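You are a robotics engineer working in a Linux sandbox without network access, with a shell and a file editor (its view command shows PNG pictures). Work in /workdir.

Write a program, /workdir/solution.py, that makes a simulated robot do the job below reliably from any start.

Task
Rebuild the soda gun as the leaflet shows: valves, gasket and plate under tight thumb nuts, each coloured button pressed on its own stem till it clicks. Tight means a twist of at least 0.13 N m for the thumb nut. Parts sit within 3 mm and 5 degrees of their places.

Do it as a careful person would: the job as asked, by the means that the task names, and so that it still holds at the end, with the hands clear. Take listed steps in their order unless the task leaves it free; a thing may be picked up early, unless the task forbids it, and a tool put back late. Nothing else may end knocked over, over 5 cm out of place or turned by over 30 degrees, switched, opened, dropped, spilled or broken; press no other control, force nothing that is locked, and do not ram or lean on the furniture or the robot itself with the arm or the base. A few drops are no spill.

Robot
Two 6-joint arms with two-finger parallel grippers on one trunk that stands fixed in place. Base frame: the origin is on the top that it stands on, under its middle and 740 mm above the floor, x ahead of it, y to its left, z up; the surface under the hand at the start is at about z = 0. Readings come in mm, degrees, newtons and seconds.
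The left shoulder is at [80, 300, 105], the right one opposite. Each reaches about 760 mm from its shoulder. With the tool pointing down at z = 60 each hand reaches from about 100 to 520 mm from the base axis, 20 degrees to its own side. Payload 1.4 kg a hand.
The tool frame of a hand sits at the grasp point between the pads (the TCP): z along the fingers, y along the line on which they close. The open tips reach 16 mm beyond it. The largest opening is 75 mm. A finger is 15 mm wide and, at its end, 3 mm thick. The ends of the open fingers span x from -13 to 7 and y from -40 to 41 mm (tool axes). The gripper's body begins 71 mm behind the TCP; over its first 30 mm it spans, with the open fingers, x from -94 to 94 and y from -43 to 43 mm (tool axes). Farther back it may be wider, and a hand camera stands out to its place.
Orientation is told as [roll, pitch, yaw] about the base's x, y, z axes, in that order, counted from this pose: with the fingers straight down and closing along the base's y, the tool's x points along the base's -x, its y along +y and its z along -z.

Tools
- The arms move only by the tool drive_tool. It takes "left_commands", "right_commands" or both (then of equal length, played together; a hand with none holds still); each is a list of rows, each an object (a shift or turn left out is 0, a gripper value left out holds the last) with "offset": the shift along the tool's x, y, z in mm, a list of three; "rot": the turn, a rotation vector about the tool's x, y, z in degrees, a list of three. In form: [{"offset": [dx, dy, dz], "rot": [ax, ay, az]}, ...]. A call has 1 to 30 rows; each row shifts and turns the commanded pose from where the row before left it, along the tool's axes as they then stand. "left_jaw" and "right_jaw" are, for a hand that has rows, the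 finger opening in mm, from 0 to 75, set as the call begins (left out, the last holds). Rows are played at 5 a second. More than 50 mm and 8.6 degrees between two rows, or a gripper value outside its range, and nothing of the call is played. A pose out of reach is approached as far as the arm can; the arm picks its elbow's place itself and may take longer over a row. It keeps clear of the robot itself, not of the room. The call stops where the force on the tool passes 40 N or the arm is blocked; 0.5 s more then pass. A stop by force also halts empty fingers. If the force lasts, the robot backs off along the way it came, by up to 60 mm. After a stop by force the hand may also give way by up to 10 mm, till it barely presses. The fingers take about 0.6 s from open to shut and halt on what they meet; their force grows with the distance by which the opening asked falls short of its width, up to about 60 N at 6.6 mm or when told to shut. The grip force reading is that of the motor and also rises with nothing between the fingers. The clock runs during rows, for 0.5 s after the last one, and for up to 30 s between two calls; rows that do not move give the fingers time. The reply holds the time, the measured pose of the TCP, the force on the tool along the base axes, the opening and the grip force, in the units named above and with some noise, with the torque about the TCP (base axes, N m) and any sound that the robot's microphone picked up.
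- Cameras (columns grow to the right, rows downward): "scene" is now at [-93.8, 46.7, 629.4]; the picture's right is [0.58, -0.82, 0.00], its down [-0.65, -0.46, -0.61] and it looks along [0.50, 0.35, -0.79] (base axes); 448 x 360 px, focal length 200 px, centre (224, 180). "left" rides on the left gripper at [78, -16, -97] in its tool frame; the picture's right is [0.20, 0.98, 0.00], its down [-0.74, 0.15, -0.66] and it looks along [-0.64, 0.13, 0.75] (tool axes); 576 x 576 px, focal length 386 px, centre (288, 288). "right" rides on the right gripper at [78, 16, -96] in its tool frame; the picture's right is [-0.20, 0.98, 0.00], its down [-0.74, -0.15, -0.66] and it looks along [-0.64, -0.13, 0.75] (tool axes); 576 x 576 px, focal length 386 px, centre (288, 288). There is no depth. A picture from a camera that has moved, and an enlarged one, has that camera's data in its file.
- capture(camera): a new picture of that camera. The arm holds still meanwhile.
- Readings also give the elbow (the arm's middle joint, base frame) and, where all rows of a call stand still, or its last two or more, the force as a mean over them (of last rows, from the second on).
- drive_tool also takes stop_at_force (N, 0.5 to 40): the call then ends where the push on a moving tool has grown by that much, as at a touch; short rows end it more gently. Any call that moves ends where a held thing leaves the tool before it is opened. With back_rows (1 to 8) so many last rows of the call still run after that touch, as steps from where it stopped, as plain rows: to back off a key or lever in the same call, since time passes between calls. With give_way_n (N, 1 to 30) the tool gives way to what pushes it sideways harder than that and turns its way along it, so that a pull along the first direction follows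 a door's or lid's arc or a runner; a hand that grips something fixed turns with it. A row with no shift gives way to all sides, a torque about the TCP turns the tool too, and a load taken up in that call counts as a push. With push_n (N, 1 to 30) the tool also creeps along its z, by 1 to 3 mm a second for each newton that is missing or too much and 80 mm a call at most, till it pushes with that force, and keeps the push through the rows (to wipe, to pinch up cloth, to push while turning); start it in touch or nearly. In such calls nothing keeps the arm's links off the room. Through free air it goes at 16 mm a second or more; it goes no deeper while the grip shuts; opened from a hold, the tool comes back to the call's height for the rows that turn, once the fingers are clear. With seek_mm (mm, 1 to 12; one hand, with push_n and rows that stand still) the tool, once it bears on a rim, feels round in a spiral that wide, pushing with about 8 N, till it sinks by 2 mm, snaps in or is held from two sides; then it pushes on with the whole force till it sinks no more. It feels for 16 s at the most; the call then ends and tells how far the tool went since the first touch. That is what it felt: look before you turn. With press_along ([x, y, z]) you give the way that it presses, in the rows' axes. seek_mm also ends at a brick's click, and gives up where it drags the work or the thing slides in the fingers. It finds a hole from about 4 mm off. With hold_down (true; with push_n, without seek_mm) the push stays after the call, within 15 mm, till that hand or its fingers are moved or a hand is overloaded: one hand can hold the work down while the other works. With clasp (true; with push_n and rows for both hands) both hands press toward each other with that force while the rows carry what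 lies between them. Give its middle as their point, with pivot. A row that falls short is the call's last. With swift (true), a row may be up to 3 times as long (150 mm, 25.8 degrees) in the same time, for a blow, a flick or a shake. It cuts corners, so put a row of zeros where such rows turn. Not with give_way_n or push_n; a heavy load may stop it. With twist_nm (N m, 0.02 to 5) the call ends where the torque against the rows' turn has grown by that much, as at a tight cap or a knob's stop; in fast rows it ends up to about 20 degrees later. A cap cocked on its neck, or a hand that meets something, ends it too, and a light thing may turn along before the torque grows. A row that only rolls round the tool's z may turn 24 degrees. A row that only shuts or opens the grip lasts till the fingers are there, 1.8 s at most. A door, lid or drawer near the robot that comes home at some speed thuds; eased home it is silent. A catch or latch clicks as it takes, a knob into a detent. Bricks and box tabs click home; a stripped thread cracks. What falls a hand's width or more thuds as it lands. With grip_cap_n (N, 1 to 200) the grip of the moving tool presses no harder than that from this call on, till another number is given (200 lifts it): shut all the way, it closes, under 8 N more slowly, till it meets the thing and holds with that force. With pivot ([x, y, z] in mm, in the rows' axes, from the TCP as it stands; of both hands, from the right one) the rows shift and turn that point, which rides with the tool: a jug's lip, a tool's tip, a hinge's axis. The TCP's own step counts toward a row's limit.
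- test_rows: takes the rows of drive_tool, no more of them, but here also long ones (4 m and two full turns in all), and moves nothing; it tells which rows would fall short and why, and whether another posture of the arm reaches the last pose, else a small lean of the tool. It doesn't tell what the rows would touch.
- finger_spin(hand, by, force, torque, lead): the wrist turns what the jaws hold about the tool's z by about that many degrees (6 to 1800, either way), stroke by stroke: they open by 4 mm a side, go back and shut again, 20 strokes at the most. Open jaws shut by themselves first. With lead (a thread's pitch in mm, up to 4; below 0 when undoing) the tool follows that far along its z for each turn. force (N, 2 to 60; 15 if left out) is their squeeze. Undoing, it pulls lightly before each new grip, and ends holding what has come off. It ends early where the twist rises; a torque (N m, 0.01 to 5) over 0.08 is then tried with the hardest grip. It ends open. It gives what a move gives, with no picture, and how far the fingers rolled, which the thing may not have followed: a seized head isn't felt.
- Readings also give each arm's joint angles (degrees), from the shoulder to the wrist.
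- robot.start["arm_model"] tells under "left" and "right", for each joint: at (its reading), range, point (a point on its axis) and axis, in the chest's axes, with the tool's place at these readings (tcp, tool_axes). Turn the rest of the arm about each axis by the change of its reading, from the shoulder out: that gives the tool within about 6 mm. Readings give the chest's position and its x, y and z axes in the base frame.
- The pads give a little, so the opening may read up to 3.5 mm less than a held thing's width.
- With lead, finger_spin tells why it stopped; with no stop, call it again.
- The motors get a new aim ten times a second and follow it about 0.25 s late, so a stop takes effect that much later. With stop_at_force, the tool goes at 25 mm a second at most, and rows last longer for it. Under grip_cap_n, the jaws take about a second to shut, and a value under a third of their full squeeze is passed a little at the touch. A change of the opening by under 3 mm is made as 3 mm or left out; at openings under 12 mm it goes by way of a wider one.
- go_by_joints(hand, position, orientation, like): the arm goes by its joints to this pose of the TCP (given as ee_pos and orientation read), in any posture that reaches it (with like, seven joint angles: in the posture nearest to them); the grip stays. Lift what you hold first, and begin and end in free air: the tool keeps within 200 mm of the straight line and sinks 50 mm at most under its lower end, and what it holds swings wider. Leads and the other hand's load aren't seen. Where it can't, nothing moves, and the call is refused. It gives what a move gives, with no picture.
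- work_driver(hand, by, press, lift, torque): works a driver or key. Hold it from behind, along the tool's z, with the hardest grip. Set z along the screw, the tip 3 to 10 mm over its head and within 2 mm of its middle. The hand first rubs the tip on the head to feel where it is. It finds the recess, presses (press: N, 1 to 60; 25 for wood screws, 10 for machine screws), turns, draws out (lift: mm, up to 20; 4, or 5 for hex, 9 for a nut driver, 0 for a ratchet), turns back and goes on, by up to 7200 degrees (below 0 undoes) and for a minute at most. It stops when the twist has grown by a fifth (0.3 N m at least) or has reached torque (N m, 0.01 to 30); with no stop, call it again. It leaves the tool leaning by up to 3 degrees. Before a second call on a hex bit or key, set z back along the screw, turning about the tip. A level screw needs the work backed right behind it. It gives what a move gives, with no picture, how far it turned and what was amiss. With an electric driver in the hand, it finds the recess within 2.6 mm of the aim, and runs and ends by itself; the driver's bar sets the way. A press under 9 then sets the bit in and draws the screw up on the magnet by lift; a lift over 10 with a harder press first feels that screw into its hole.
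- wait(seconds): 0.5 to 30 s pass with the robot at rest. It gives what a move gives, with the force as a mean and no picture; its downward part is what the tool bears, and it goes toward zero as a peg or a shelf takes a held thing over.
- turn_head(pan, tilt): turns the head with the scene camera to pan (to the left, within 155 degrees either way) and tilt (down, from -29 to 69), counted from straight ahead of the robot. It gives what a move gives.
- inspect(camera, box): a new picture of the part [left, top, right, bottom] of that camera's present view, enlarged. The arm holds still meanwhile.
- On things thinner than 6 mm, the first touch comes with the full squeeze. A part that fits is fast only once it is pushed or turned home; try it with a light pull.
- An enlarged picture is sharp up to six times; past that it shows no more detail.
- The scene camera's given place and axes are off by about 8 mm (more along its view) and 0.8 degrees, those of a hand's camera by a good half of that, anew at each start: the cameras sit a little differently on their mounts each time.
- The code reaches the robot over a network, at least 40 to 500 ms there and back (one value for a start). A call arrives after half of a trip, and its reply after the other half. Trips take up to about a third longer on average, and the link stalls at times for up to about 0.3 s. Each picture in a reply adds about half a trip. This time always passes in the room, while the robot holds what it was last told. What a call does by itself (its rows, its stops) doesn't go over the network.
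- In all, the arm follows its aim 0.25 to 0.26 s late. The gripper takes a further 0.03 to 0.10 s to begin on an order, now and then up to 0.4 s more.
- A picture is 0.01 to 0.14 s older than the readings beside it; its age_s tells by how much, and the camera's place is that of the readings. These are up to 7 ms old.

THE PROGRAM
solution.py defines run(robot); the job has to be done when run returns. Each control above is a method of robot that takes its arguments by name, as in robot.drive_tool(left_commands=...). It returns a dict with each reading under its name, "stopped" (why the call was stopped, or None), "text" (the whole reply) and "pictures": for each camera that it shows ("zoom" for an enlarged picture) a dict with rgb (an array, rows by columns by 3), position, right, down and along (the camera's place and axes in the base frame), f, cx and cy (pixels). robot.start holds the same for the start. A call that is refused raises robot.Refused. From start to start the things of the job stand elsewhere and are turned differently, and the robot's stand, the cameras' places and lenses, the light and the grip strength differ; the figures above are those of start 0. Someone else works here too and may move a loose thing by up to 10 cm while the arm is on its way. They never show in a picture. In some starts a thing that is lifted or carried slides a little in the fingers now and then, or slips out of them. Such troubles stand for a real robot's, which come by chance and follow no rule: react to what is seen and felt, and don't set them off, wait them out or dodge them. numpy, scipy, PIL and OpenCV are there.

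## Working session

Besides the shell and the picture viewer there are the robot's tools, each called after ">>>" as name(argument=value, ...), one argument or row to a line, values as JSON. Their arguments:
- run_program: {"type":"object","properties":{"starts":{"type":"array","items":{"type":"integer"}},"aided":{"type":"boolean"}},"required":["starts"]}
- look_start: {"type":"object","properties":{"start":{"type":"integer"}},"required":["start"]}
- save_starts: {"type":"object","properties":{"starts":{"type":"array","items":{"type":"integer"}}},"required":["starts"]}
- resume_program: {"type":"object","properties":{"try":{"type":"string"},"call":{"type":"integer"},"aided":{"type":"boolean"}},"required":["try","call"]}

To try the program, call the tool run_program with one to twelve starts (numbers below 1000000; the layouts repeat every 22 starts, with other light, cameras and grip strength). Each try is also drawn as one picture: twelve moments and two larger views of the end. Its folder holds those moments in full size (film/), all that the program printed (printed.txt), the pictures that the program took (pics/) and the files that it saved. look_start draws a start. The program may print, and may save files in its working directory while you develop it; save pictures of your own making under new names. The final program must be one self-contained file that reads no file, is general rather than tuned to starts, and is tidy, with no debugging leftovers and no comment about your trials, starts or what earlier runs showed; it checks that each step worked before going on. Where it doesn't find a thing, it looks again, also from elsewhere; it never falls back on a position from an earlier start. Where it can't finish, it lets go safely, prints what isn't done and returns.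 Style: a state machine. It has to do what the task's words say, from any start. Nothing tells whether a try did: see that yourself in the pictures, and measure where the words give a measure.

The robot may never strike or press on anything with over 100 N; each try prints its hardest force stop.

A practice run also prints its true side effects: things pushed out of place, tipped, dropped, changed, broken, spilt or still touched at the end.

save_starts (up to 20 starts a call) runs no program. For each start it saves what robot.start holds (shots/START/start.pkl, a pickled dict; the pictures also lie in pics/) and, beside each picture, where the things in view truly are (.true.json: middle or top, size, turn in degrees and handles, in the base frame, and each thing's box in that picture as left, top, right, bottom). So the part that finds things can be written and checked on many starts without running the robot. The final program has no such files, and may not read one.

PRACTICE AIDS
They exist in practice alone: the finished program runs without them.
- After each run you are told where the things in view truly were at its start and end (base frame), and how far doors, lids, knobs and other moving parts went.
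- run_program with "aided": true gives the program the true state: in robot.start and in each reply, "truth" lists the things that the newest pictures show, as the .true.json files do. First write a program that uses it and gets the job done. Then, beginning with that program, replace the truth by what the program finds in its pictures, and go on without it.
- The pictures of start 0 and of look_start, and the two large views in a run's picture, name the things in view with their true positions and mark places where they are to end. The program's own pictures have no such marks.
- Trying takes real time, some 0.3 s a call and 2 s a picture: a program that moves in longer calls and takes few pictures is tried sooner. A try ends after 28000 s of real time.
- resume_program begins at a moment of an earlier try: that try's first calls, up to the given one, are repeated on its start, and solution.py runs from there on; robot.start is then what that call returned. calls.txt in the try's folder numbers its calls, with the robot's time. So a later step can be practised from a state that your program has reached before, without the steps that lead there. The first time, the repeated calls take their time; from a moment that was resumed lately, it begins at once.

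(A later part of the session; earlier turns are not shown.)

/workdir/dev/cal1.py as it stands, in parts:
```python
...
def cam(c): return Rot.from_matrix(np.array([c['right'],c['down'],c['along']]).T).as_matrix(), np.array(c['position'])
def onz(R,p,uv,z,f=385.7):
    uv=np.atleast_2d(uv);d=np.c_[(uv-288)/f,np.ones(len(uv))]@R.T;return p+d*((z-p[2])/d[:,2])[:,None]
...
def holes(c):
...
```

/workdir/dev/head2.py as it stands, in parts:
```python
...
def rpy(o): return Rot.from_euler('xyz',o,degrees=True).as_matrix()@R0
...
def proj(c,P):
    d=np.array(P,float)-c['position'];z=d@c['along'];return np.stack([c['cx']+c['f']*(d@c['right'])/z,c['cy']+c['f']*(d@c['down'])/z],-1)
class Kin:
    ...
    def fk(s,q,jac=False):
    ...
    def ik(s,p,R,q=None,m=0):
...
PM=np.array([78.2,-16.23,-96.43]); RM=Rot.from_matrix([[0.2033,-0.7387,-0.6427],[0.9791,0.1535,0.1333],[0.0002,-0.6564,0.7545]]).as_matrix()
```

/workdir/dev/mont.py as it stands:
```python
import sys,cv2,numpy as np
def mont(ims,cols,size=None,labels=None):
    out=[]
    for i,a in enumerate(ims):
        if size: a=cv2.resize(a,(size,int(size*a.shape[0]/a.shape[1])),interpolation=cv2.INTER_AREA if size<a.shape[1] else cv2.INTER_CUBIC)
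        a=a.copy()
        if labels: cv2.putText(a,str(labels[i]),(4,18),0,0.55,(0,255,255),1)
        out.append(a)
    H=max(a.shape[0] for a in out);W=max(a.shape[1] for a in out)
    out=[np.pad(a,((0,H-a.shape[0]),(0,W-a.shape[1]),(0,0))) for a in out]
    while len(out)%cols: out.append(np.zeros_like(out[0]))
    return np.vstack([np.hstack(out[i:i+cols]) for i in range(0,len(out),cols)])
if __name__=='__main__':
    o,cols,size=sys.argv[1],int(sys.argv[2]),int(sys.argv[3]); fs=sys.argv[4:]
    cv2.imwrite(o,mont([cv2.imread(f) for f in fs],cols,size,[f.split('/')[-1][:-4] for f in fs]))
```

View /workdir/out/a.png

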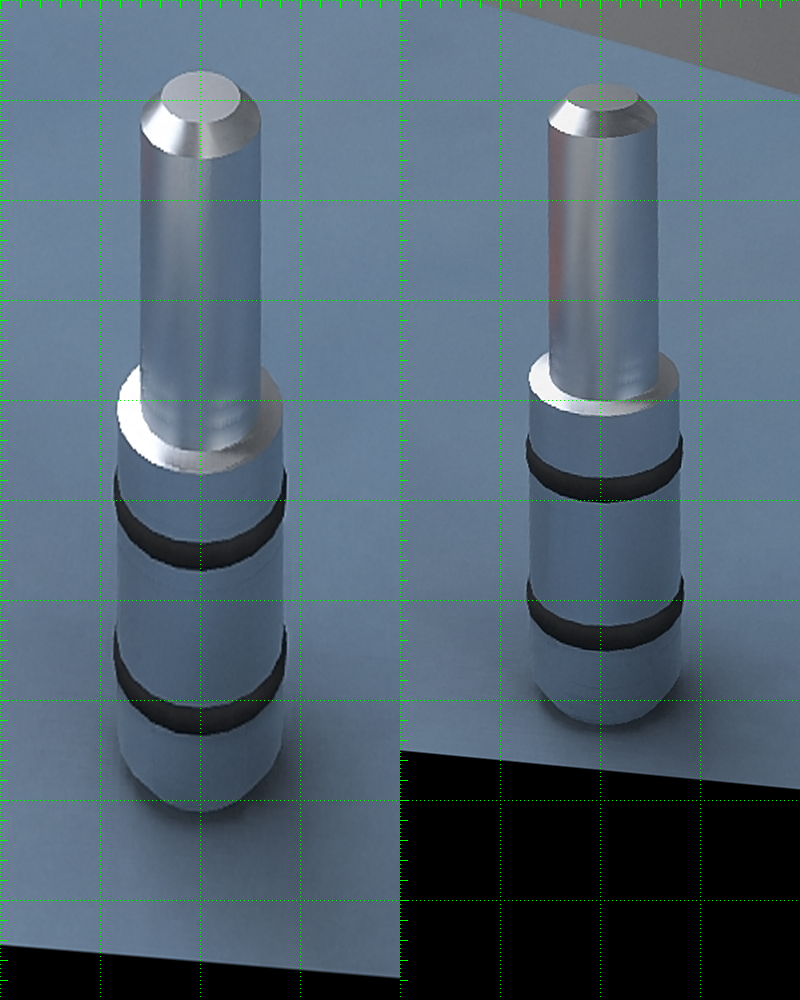

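```bash
cd /workdir && python3 dev/mont.py out/a.png 4 480 runs/008_start0/pics/0{25,26,30,31,34,35,39,42}_zoom.png
```

```text
(no output)
```

View /workdir/out/a.png

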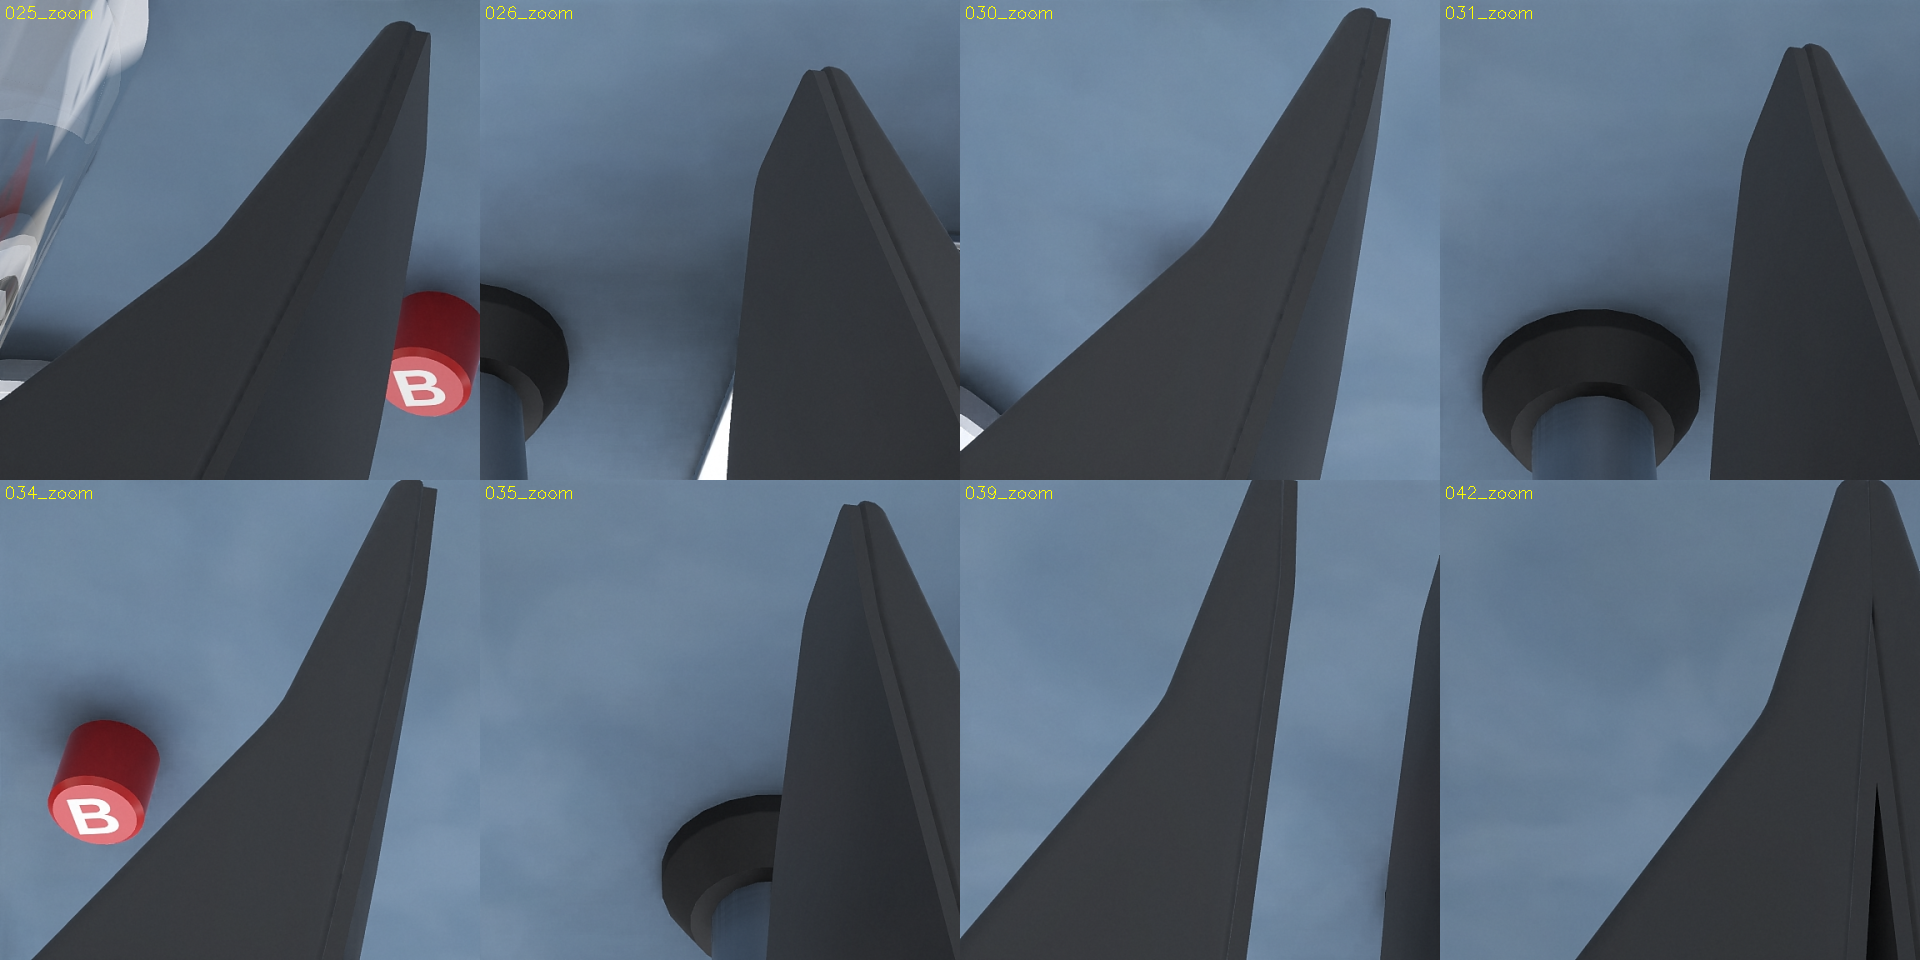

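```bash
cd /workdir && python3 dev/mont.py out/a.png 4 480 runs/008_start0/pics/0{08,12,16,19}_right.png; python3 - <<'EOF'
import json,glob,pickle
for s in range(20):
    T={}
    for f in glob.glob(f'shots/{s}/pics/*.true.json')+glob.glob(f'shots/{s}/*.true.json'):
        d=json.load(open(f)); d=d if isinstance(d,list) else d.get('things',d)
        for t in d: T[t['name']]=t
    o=str(s)
    for n in('soda gun leaflet','valve holder','gun gasket','button plate','rocks glass'):
        m=[t for k,t in T.items() if k==n or (n=='rocks glass' and 'glass' in k)]
        o+=' | '+(str(m[0].get('centre') or m[0].get('middle'))+str(m[0].get('yaw')) if m else '-')
    print(o)
print(T.keys()); print(T.get('soda gun leaflet'))
EOF
```

```text
0 | [632.0, 274.0, 133.0]-90.0 | [370.0, 495.0, 9.0]-90.0 | [475.0, 329.0, 13.0]-89.0 | [458.0, 100.0, 14.0]-87.0 | -
1 | [624.0, 281.0, 133.0]-89.0 | [370.0, 495.0, 9.0]-90.0 | [466.0, 322.0, 13.0]-85.0 | [472.0, 72.0, 14.0]-92.0 | -
2 | [629.0, 280.0, 133.0]-90.0 | [370.0, 495.0, 9.0]-90.0 | [480.0, 310.0, 13.0]-89.0 | [477.0, 89.0, 14.0]-83.0 | -
3 | [625.0, 283.0, 133.0]-88.0 | - | [473.0, 326.0, 13.0]-91.0 | [475.0, 130.0, 14.0]-90.0 | -
4 | [629.0, 280.0, 133.0]-90.0 | [370.0, 495.0, 9.0]-90.0 | [475.0, 340.0, 13.0]-90.0 | [464.0, 129.0, 14.0]-88.0 | -
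5 | - | [370.0, 495.0, 9.0]-90.0 | [453.0, 337.0, 13.0]-85.0 | [470.0, 127.0, 14.0]-96.0 | -
6 | - | [375.0, 483.0, 9.0]-91.0 | [490.0, 286.0, 13.0]-90.0 | [487.0, 91.0, 14.0]-91.0 | -
7 | [627.0, 342.0, 133.0]-91.0 | [370.0, 495.0, 9.0]-90.0 | [478.0, 334.0, 13.0]-93.0 | [475.0, 130.0, 14.0]-90.0 | -
8 | [627.0, 280.0, 133.0]-91.0 | [370.0, 495.0, 9.0]-90.0 | [475.0, 340.0, 13.0]-90.0 | [477.0, 102.0, 14.0]-86.0 | -
9 | [629.0, 280.0, 133.0]-90.0 | [370.0, 495.0, 9.0]-90.0 | [485.0, 351.0, 13.0]-90.0 | [486.0, 130.0, 14.0]-90.0 | -
10 | [621.0, 240.0, 133.0]-91.0 | [370.0, 495.0, 9.0]-90.0 | [475.0, 340.0, 13.0]-90.0 | [464.0, 132.0, 14.0]-94.0 | -
11 | [629.0, 280.0, 133.0]-90.0 | [370.0, 495.0, 9.0]-90.0 | [471.0, 309.0, 13.0]-88.0 | [464.0, 90.0, 14.0]-93.0 | -
12 | [631.0, 274.0, 133.0]-90.0 | [370.0, 495.0, 9.0]-90.0 | [475.0, 340.0, 13.0]-90.0 | [475.0, 130.0, 14.0]-90.0 | -
13 | [616.0, 364.0, 133.0]-90.0 | [370.0, 495.0, 9.0]-90.0 | [470.0, 319.0, 13.0]-90.0 | [463.0, 85.0, 14.0]-89.0 | -
14 | [629.0, 280.0, 133.0]-90.0 | - | [470.0, 326.0, 13.0]-87.0 | [483.0, 82.0, 14.0]-92.0 | -
15 | - | [370.0, 495.0, 9.0]-90.0 | [482.0, 336.0, 13.0]-91.0 | [482.0, 82.0, 14.0]-92.0 | [270.0, -45.0, 42.0]-90.0
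16 | - | [370.0, 495.0, 9.0]-90.0 | [452.0, 347.0, 13.0]-86.0 | [479.0, 136.0, 14.0]-85.0 | -
17 | [579.0, 280.0, 133.0]-90.0 | [337.0, 498.0, 9.0]-94.0 | [416.0, 330.0, 13.0]-89.0 | [419.0, 134.0, 14.0]-86.0 | -
18 | [624.0, 275.0, 133.0]-92.0 | [370.0, 495.0, 9.0]-90.0 | [475.0, 340.0, 13.0]-90.0 | [458.0, 125.0, 14.0]-103.0 | -
19 | - | [320.0, 495.0, 9.0]-90.0 | [432.0, 342.0, 13.0]-90.0 | [428.0, 88.0, 14.0]-88.0 | -
dict_keys(['valve spool', 'gun gasket', 'button plate', 'thumb nut', 'yellow button', 'blue button', 'snuffer lid', 'bar torch', 'serving slate', 'smoker leaflet', 'valve holder'])
None
```

View /workdir/out/a.png

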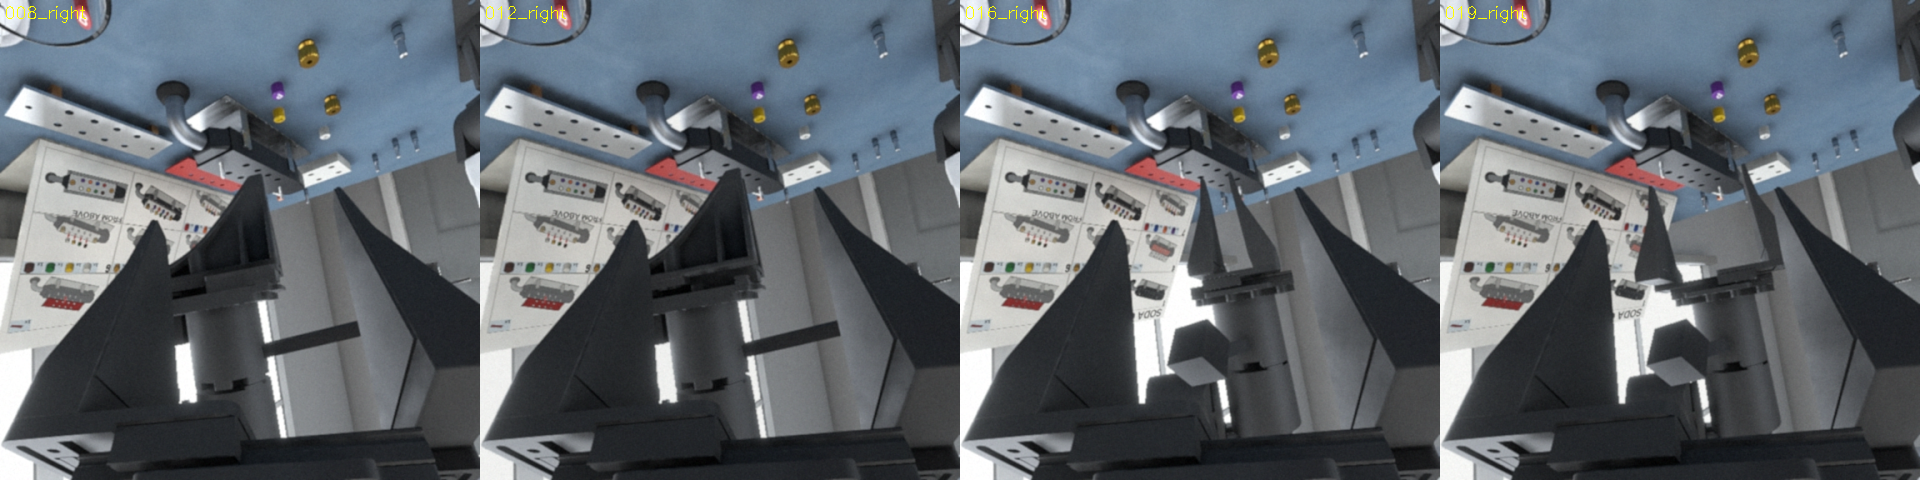

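```bash
cd /workdir && cat > dev/t3.py <<'EOF'
from cal1 import *
from mont import mont
D=pickle.load(open('runs/008_start0/data.pkl','rb'));G_=pickle.load(open('runs/008_start0/right.pkl','rb'))
ims=[]
for k,(li,plane) in enumerate(((3,'xz'),(4,'yz'),(5,'yz'))):
    c=[p for p in G_['pics'] if p[1]=='right'][(1,2,3)[k]][2]['pictures']['right'];r=D['log'][li][3];p=np.array(r['left_ee_pos']);R=rpy(r['left_orientation'])
    a,z=np.meshgrid(np.arange(-110,110,0.4),np.arange(-200,40,0.4));P=np.stack([a,0*a,z] if plane=='xz' else [0*a,a,z],-1)@R.T+p
    uv=(proj(c,P)-.5).astype(np.float32);im=cv2.remap(c['rgb'][:,:,::-1],uv[...,0],uv[...,1],2);im=(255*(im/255.)**.55).astype(np.uint8)
    im[::50,::3]=(0,255,0);im[::3,25::50]=(0,255,0);im[500,:]=(0,0,255);im[:,275]=(0,0,255);ims.append(im)
cv2.imwrite('out/a.png',mont(ims,3))
# top view of the gun from calibrated pictures
S,V,x=pickle.load(open('out/cal_0.pkl','rb'));D=pickle.load(open('runs/006_start0/data.pkl','rb'));K=Kin(S)
P=[r['pictures']['left'] for _,_,r,_ in D['pics']];qs=[K.ik(cam(c)[1]-cam(c)[0]@RM.T@PM,cam(c)[0]@RM.T)[0] for c in P]
ims=[];lab=[]
for v in V:
    if v['objs'].count(0)<8 or v['p'][2]<230: continue
    c=dict(P[int(np.argmin([np.abs(q-v['q']).max() for q in qs]))]);c.update(position=v['p'],right=v['R'][:,0],down=v['R'][:,1],along=v['R'][:,2])
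    for z in(0,66):
        a,b=np.meshgrid(np.arange(480,80,-.5),np.arange(440,280,-.5));uv=(proj(c,np.stack([b,a,0*a+z],-1))-.5).astype(np.float32);im=cv2.remap(c['rgb'][:,:,::-1],uv[...,0],uv[...,1],2);im=(255*(im/255.)**.7).astype(np.uint8)
        im[::40,::3]=(0,255,0);im[::3,::40]=(0,255,0);ims.append(im);lab.append(f"{z} {v['p'].round()}")
cv2.imwrite('out/b.png',mont(ims[:8],2,None,lab))
EOF
OMP_NUM_THREADS=1 python3 dev/t3.py
```

```text
(no output)
```

View /workdir/out/a.png

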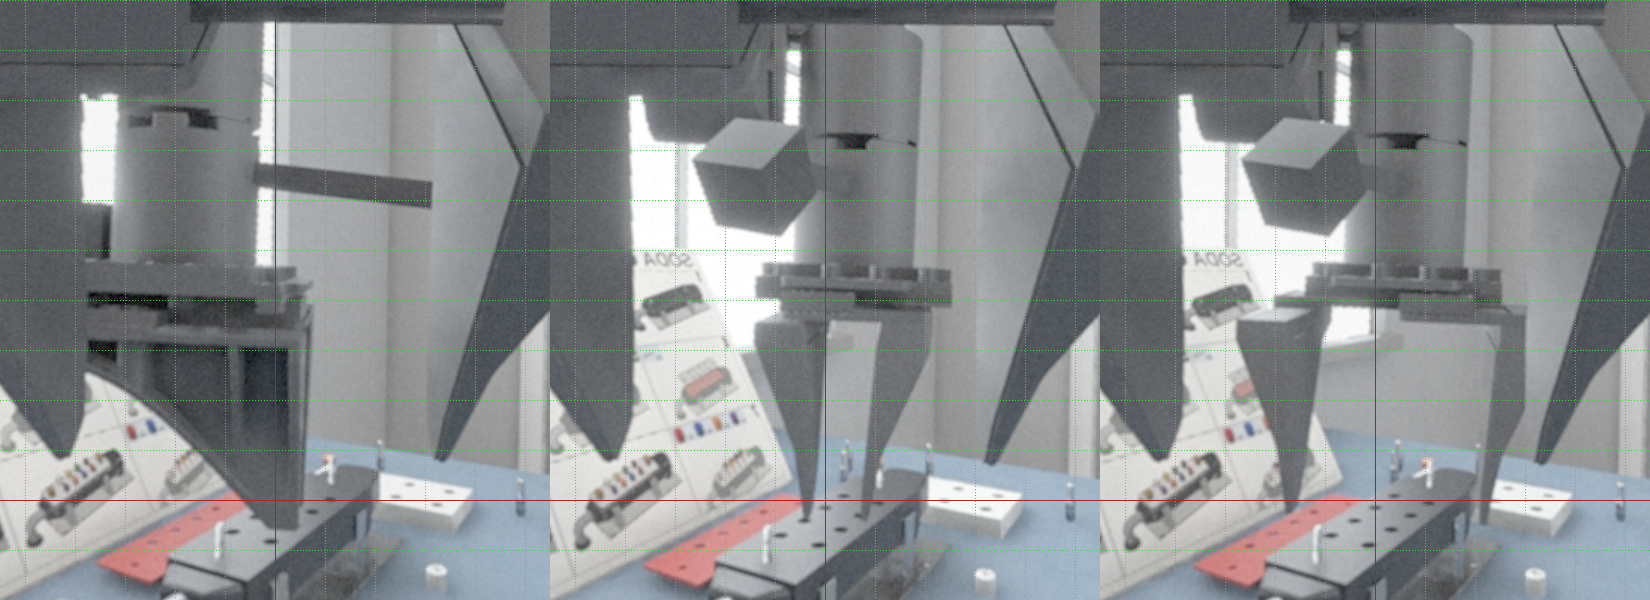

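View /workdir/out/b.png

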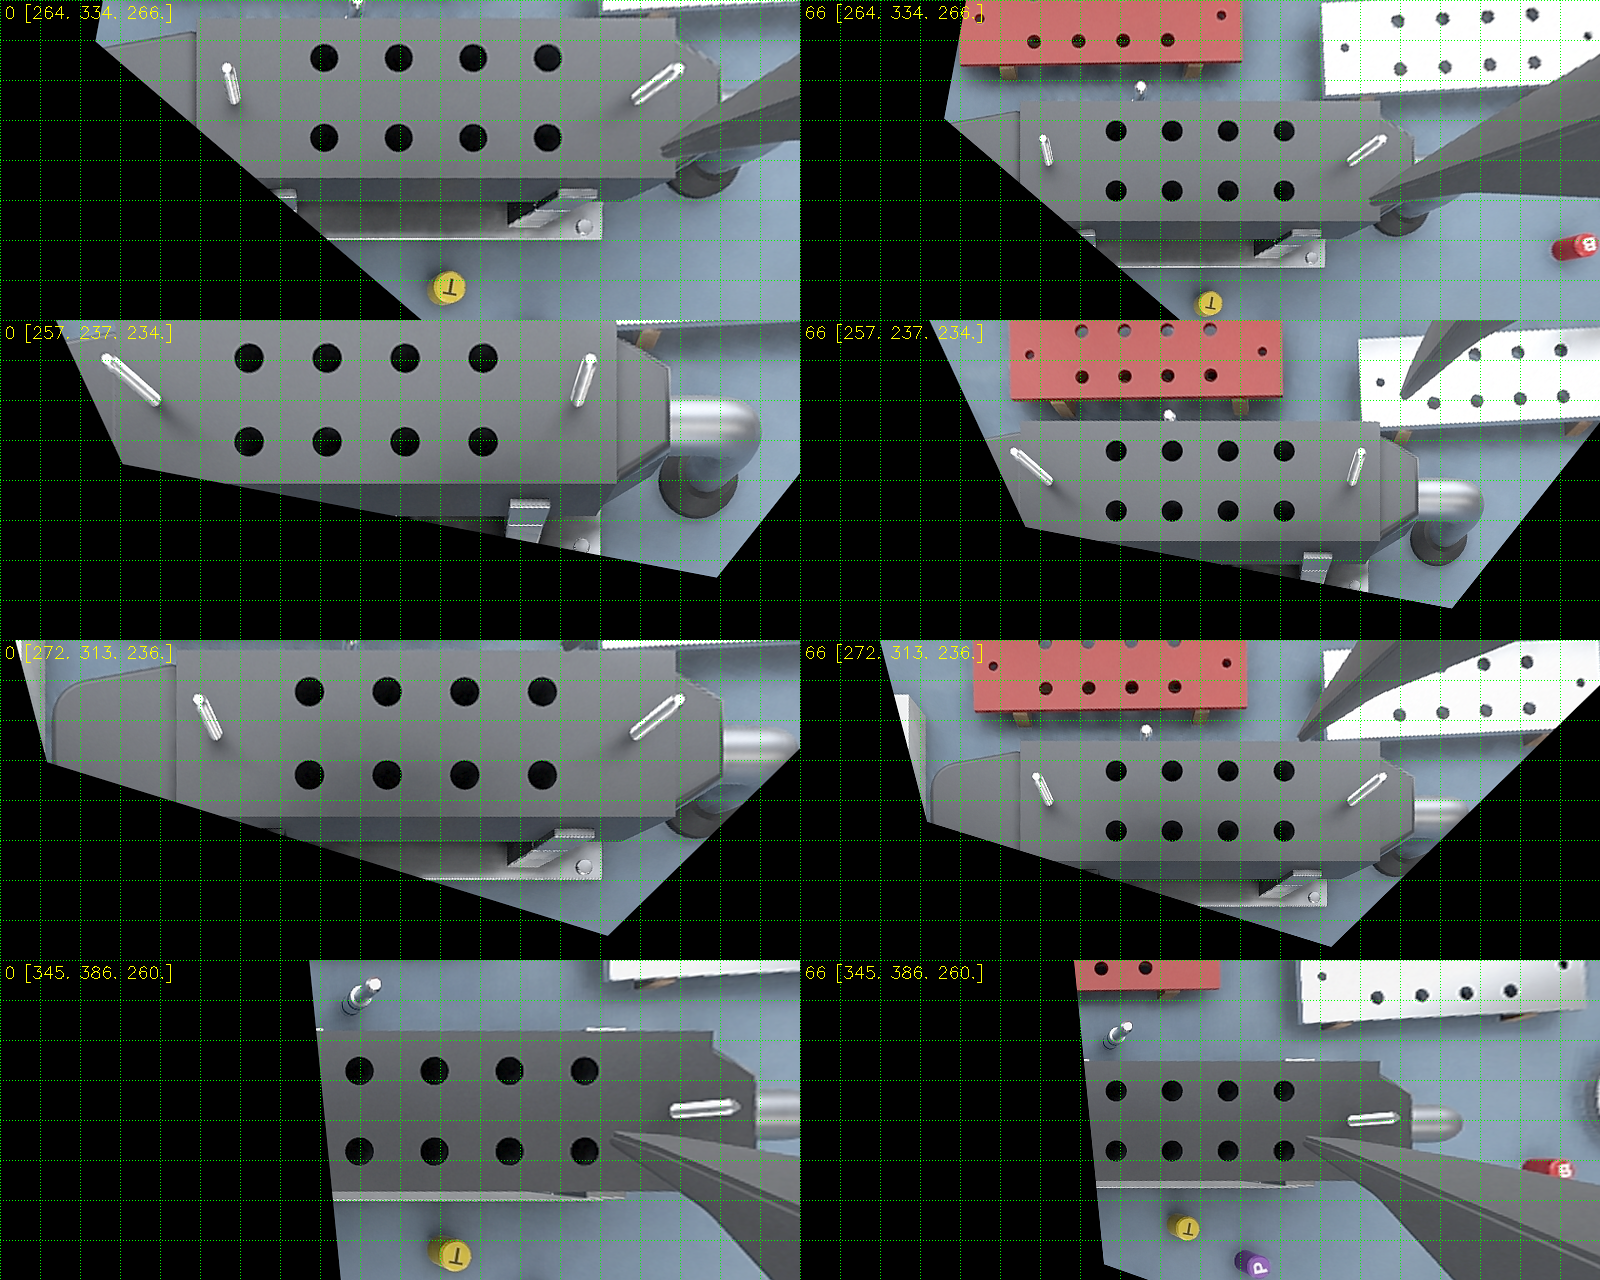

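```bash
cd /workdir && cat > dev/t4.py <<'EOF'
from cal1 import *
D=pickle.load(open('runs/006_start0/data.pkl','rb'));S=D['start'];K=Kin(S)
p,R,J,P=K.fk(K.q0,True);print(K.rng.T);print((P-p)@R);print(J[3:].T@R);print(P)
T={}
for _,_,r,_ in D['pics']: T.update({t['name']:t for t in r['truth']})
for k,t in T.items():
    if 'button' not in k or 'plate' in k: print(k,t['centre'],t['size'],t['yaw'],t.get('tilt'))
for _,_,r,_ in D['pics'][:25]:
    c=r['pictures']['left'];R,p=cam(c);Q=[onz(R,p,h,23)[:,:2] for h in holes(c)];Q=[q for q in Q if np.all(np.abs(q.mean(0)-[365,495])<[45,85])]
    if len(Q)>=8: print(np.array([np.r_[q.mean(0),np.linalg.norm(q-q.mean(0),axis=1).mean()] for q in Q]).T);break
EOF
OMP_NUM_THREADS=1 python3 dev/t4.py; python3 -c "
import pickle;S=pickle.load(open('/workdir/shots/0/start.pkl','rb'));print(S.keys());print(S['text'][:1500])"
```

```text
[[-148.  -88.    2.  -88.    2. -118.]
 [ 173.  118.  175.   88.  178.  118.]]
[[ 334.66    3.05   55.32]
 [ 315.83    2.75   13.87]
 [ 207.83    1.45 -227.09]
 [ -43.99   -0.31 -240.35]
 [ -83.51   -0.31 -166.34]
 [ -44.     -0.03 -131.  ]]
[[-0.03  0.    1.  ]
 [-0.01  1.   -0.  ]
 [-0.01  1.   -0.  ]
 [-0.01  1.   -0.  ]
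 [-1.   -0.01  0.  ]
 [ 0.    0.   -1.  ]]
[[ 60.  299.9  64. ]
 [ 80.  299.7 104.9]
 [194.8 299.  342.7]
 [446.9 297.2 348.8]
 [484.3 297.  273.7]
 [443.8 297.2 239.5]]
valve spool [485.0, 513.0, 19.0] [10.0, 10.0, 37.0] -64.0 0
gun gasket [475.0, 329.0, 13.0] [178.0, 57.0, 2.0] -89.0 0
button plate [458.0, 100.0, 14.0] [178.0, 57.0, 4.0] -87.0 0
thumb nut [218.0, 182.0, 10.0] [21.0, 21.0, 20.0] 172.0 0
bar torch [398.0, -389.0, 54.0] [50.0, 33.0, 108.0] -30.0 0
snuffer lid [475.0, -245.0, 35.0] [51.0, 51.0, 70.0] -90.0 0
serving slate [360.0, -225.0, 9.0] [180.0, 105.0, 18.0] -90.0 0
brass chimney [255.0, -255.0, 14.0] [38.0, 38.0, 28.0] -90.0 0
gasket rest [475.0, 329.0, 6.0] [130.0, 60.0, 12.0] -89.0 0
rim seal [255.0, -155.0, 6.0] [69.0, 69.0, 11.0] -90.0 0
smoke top [475.0, -105.0, 18.0] [88.0, 88.0, 36.0] -90.0 0
smoker leaflet [629.0, -225.0, 133.0] [420.0, 193.0, 265.0] -90.0 0
ice block [380.0, -45.0, 22.0] [36.0, 36.0, 36.0] -78.0 0
plate rest [458.0, 100.0, 6.0] [130.0, 60.0, 12.0] -87.0 0
valve holder [370.0, 495.0, 9.0] [75.0, 165.0, 18.0] -90.0 0
soda gun leaflet [632.0, 274.0, 133.0] [420.0, 193.0, 265.0] -90.0 0
ice dish [380.0, -45.0, 5.0] [72.0, 70.0, 10.0] -90.0 0
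rocks glass [270.0, -45.0, 42.0] [67.0, 67.0, 84.0] -90.0 0
dict_keys(['stopped', 'text', 'time', 'left_ee_pos', 'left_orientation', 'left_ft_force', 'left_wrist_torque', 'left_opening', 'left_gripper_force', 'left_joint angles', 'left_elbow', 'right_ee_pos', 'right_orientation', 'right_ft_force', 'right_wrist_torque', 'right_opening', 'right_gripper_force', 'right_joint angles', 'right_elbow', 'chest position', 'chest axes', 'head pan, tilt', 'pictures', 'arm_model'])
time: 0.0
left_ee_pos: [396.0, 297.1, 109.9]
left_orientation: [-0.1, 1.6, 0.0]
left_ft_force: [0.8, 0.4, -0.9]
left_wrist_torque: [0.04, -0.01, -0.02]
left_opening: 75.0
left_gripper_force: 0.1
left_joint angles: [0.4, 25.8, 0.0, 76.6, 79.3, 89.8, 0.4]
left_elbow: [195.0, 299.0, 343.0]
right_ee_pos: [397.3, -296.8, 118.2]
right_orientation: [0.2, 2.1, 0.1]
right_ft_force: [-0.8, 0.3, 0.0]
right_wrist_torque: [0.0, -0.04, 0.0]
right_opening: 75.0
right_gripper_force: 0.1
right_joint angles: [0.4, 26.6, 0.0, 73.6, 81.9, 89.7, 0.3]
right_elbow: [197.9, -299.0, 341.0]
chest position: [-0.0, -0.1, 104.9]
chest axes: [[1.0, 0.0, 0.0], [0.0, 1.0, 0.0], [0.0, 0.0, 1.0]]
head pan, tilt: [35.2, 52.5]
```

```bash
cd /workdir && head -c 1500 runs/008_start0/calls.txt; echo; ls runs/008_start0; cat runs/008_start0/pics/050_zoom.json; python3 - <<'EOF'
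import pickle
D=pickle.load(open('/workdir/runs/008_start0/data.pkl','rb'));print(D['log'][3][3]['text'])
EOF
```

```text
1 1.1 s drive_tool
2 2.9 s drive_tool
3 4.1 s drive_tool
4 6.3 s drive_tool
5 8.9 s drive_tool
6 11.1 s drive_tool
7 11.4 s capture
8 11.8 s inspect
9 14.0 s drive_tool
10 14.2 s capture
11 14.7 s inspect
12 18.8 s drive_tool
13 19.1 s capture
14 19.5 s inspect
15 21.8 s drive_tool
16 22.1 s capture
17 22.5 s inspect
18 25.5 s drive_tool
19 27.5 s drive_tool
20 27.8 s capture
21 28.2 s inspect
22 28.6 s inspect
23 31.0 s drive_tool
24 31.2 s capture
25 31.7 s inspect
26 32.1 s inspect
27 34.4 s drive_tool
28 34.7 s capture
29 35.2 s inspect
30 35.6 s inspect
31 37.9 s drive_tool
32 38.2 s capture
33 38.6 s inspect
34 41.0 s drive_tool
35 41.3 s capture
36 41.7 s inspect
37 43.8 s drive_tool
38 45.8 s drive_tool
39 48.0 s drive_tool
40 49.2 s drive_tool
41 49.5 s capture
42 49.9 s inspect
43 51.6 s drive_tool
44 51.9 s capture
45 52.3 s inspect
46 53.9 s drive_tool
47 54.2 s capture
48 54.6 s inspect
49 55.1 s inspect

calls.txt
data.pkl
film
film.png
pics
printed.txt
right.pkl
solution.py
{"position": [330.4, 489.3, 178.9], "right": [-0.8028, 0.5923, 0.0688], "down": [0.4837, 0.5793, 0.6561], "along": [0.3488, 0.56, -0.7515], "f": 1709.0, "cx": 434.2, "cy": 354.5, "age_s": 0.025}time: 14.0
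left_ee_pos: [261.1, 117.9, 158.6]
left_orientation: [0.0, 0.1, -25.3]
left_ft_force: [1.0, -0.5, 1.2]
left_mean force: [0.98, -0.81, 0.56]
left_wrist_torque: [-0.02, 0.02, -0.02]
left_opening: 20.0
left_gripper_force: 0.0
left_joint angles: [39.8, 9.6, 0.0, 86.5, 83.9, 90.0, 14.5]
left_elbow: [109.0, 259.0, 364.8]
right_ee_pos: [203.0, 3.2, 223.3]
right_orientation: [0.0, -39.6, 64.5]
right_ft_force: [-0.7, -0.9, -1.0]
right_mean force: [-0.27, -0.86, -1.09]
right_wrist_torque: [0.02, 0.03, 0.0]
right_opening: 75.0
right_gripper_force: 0.0
right_joint angles: [64.8, -10.0, 0.0, 97.4, 53.1, 90.2, 0.2]
right_elbow: [49.0, -324.2, 364.9]
left joints allow a turn about the tool's z of: [60.0, -100.0]
chest position: [-0.0, -0.1, 104.9]
chest axes: [[1.0, 0.0, 0.0], [0.0, 1.0, 0.0], [0.0, 0.0, 1.0]]
head pan, tilt: [35.2, 52.5]
```

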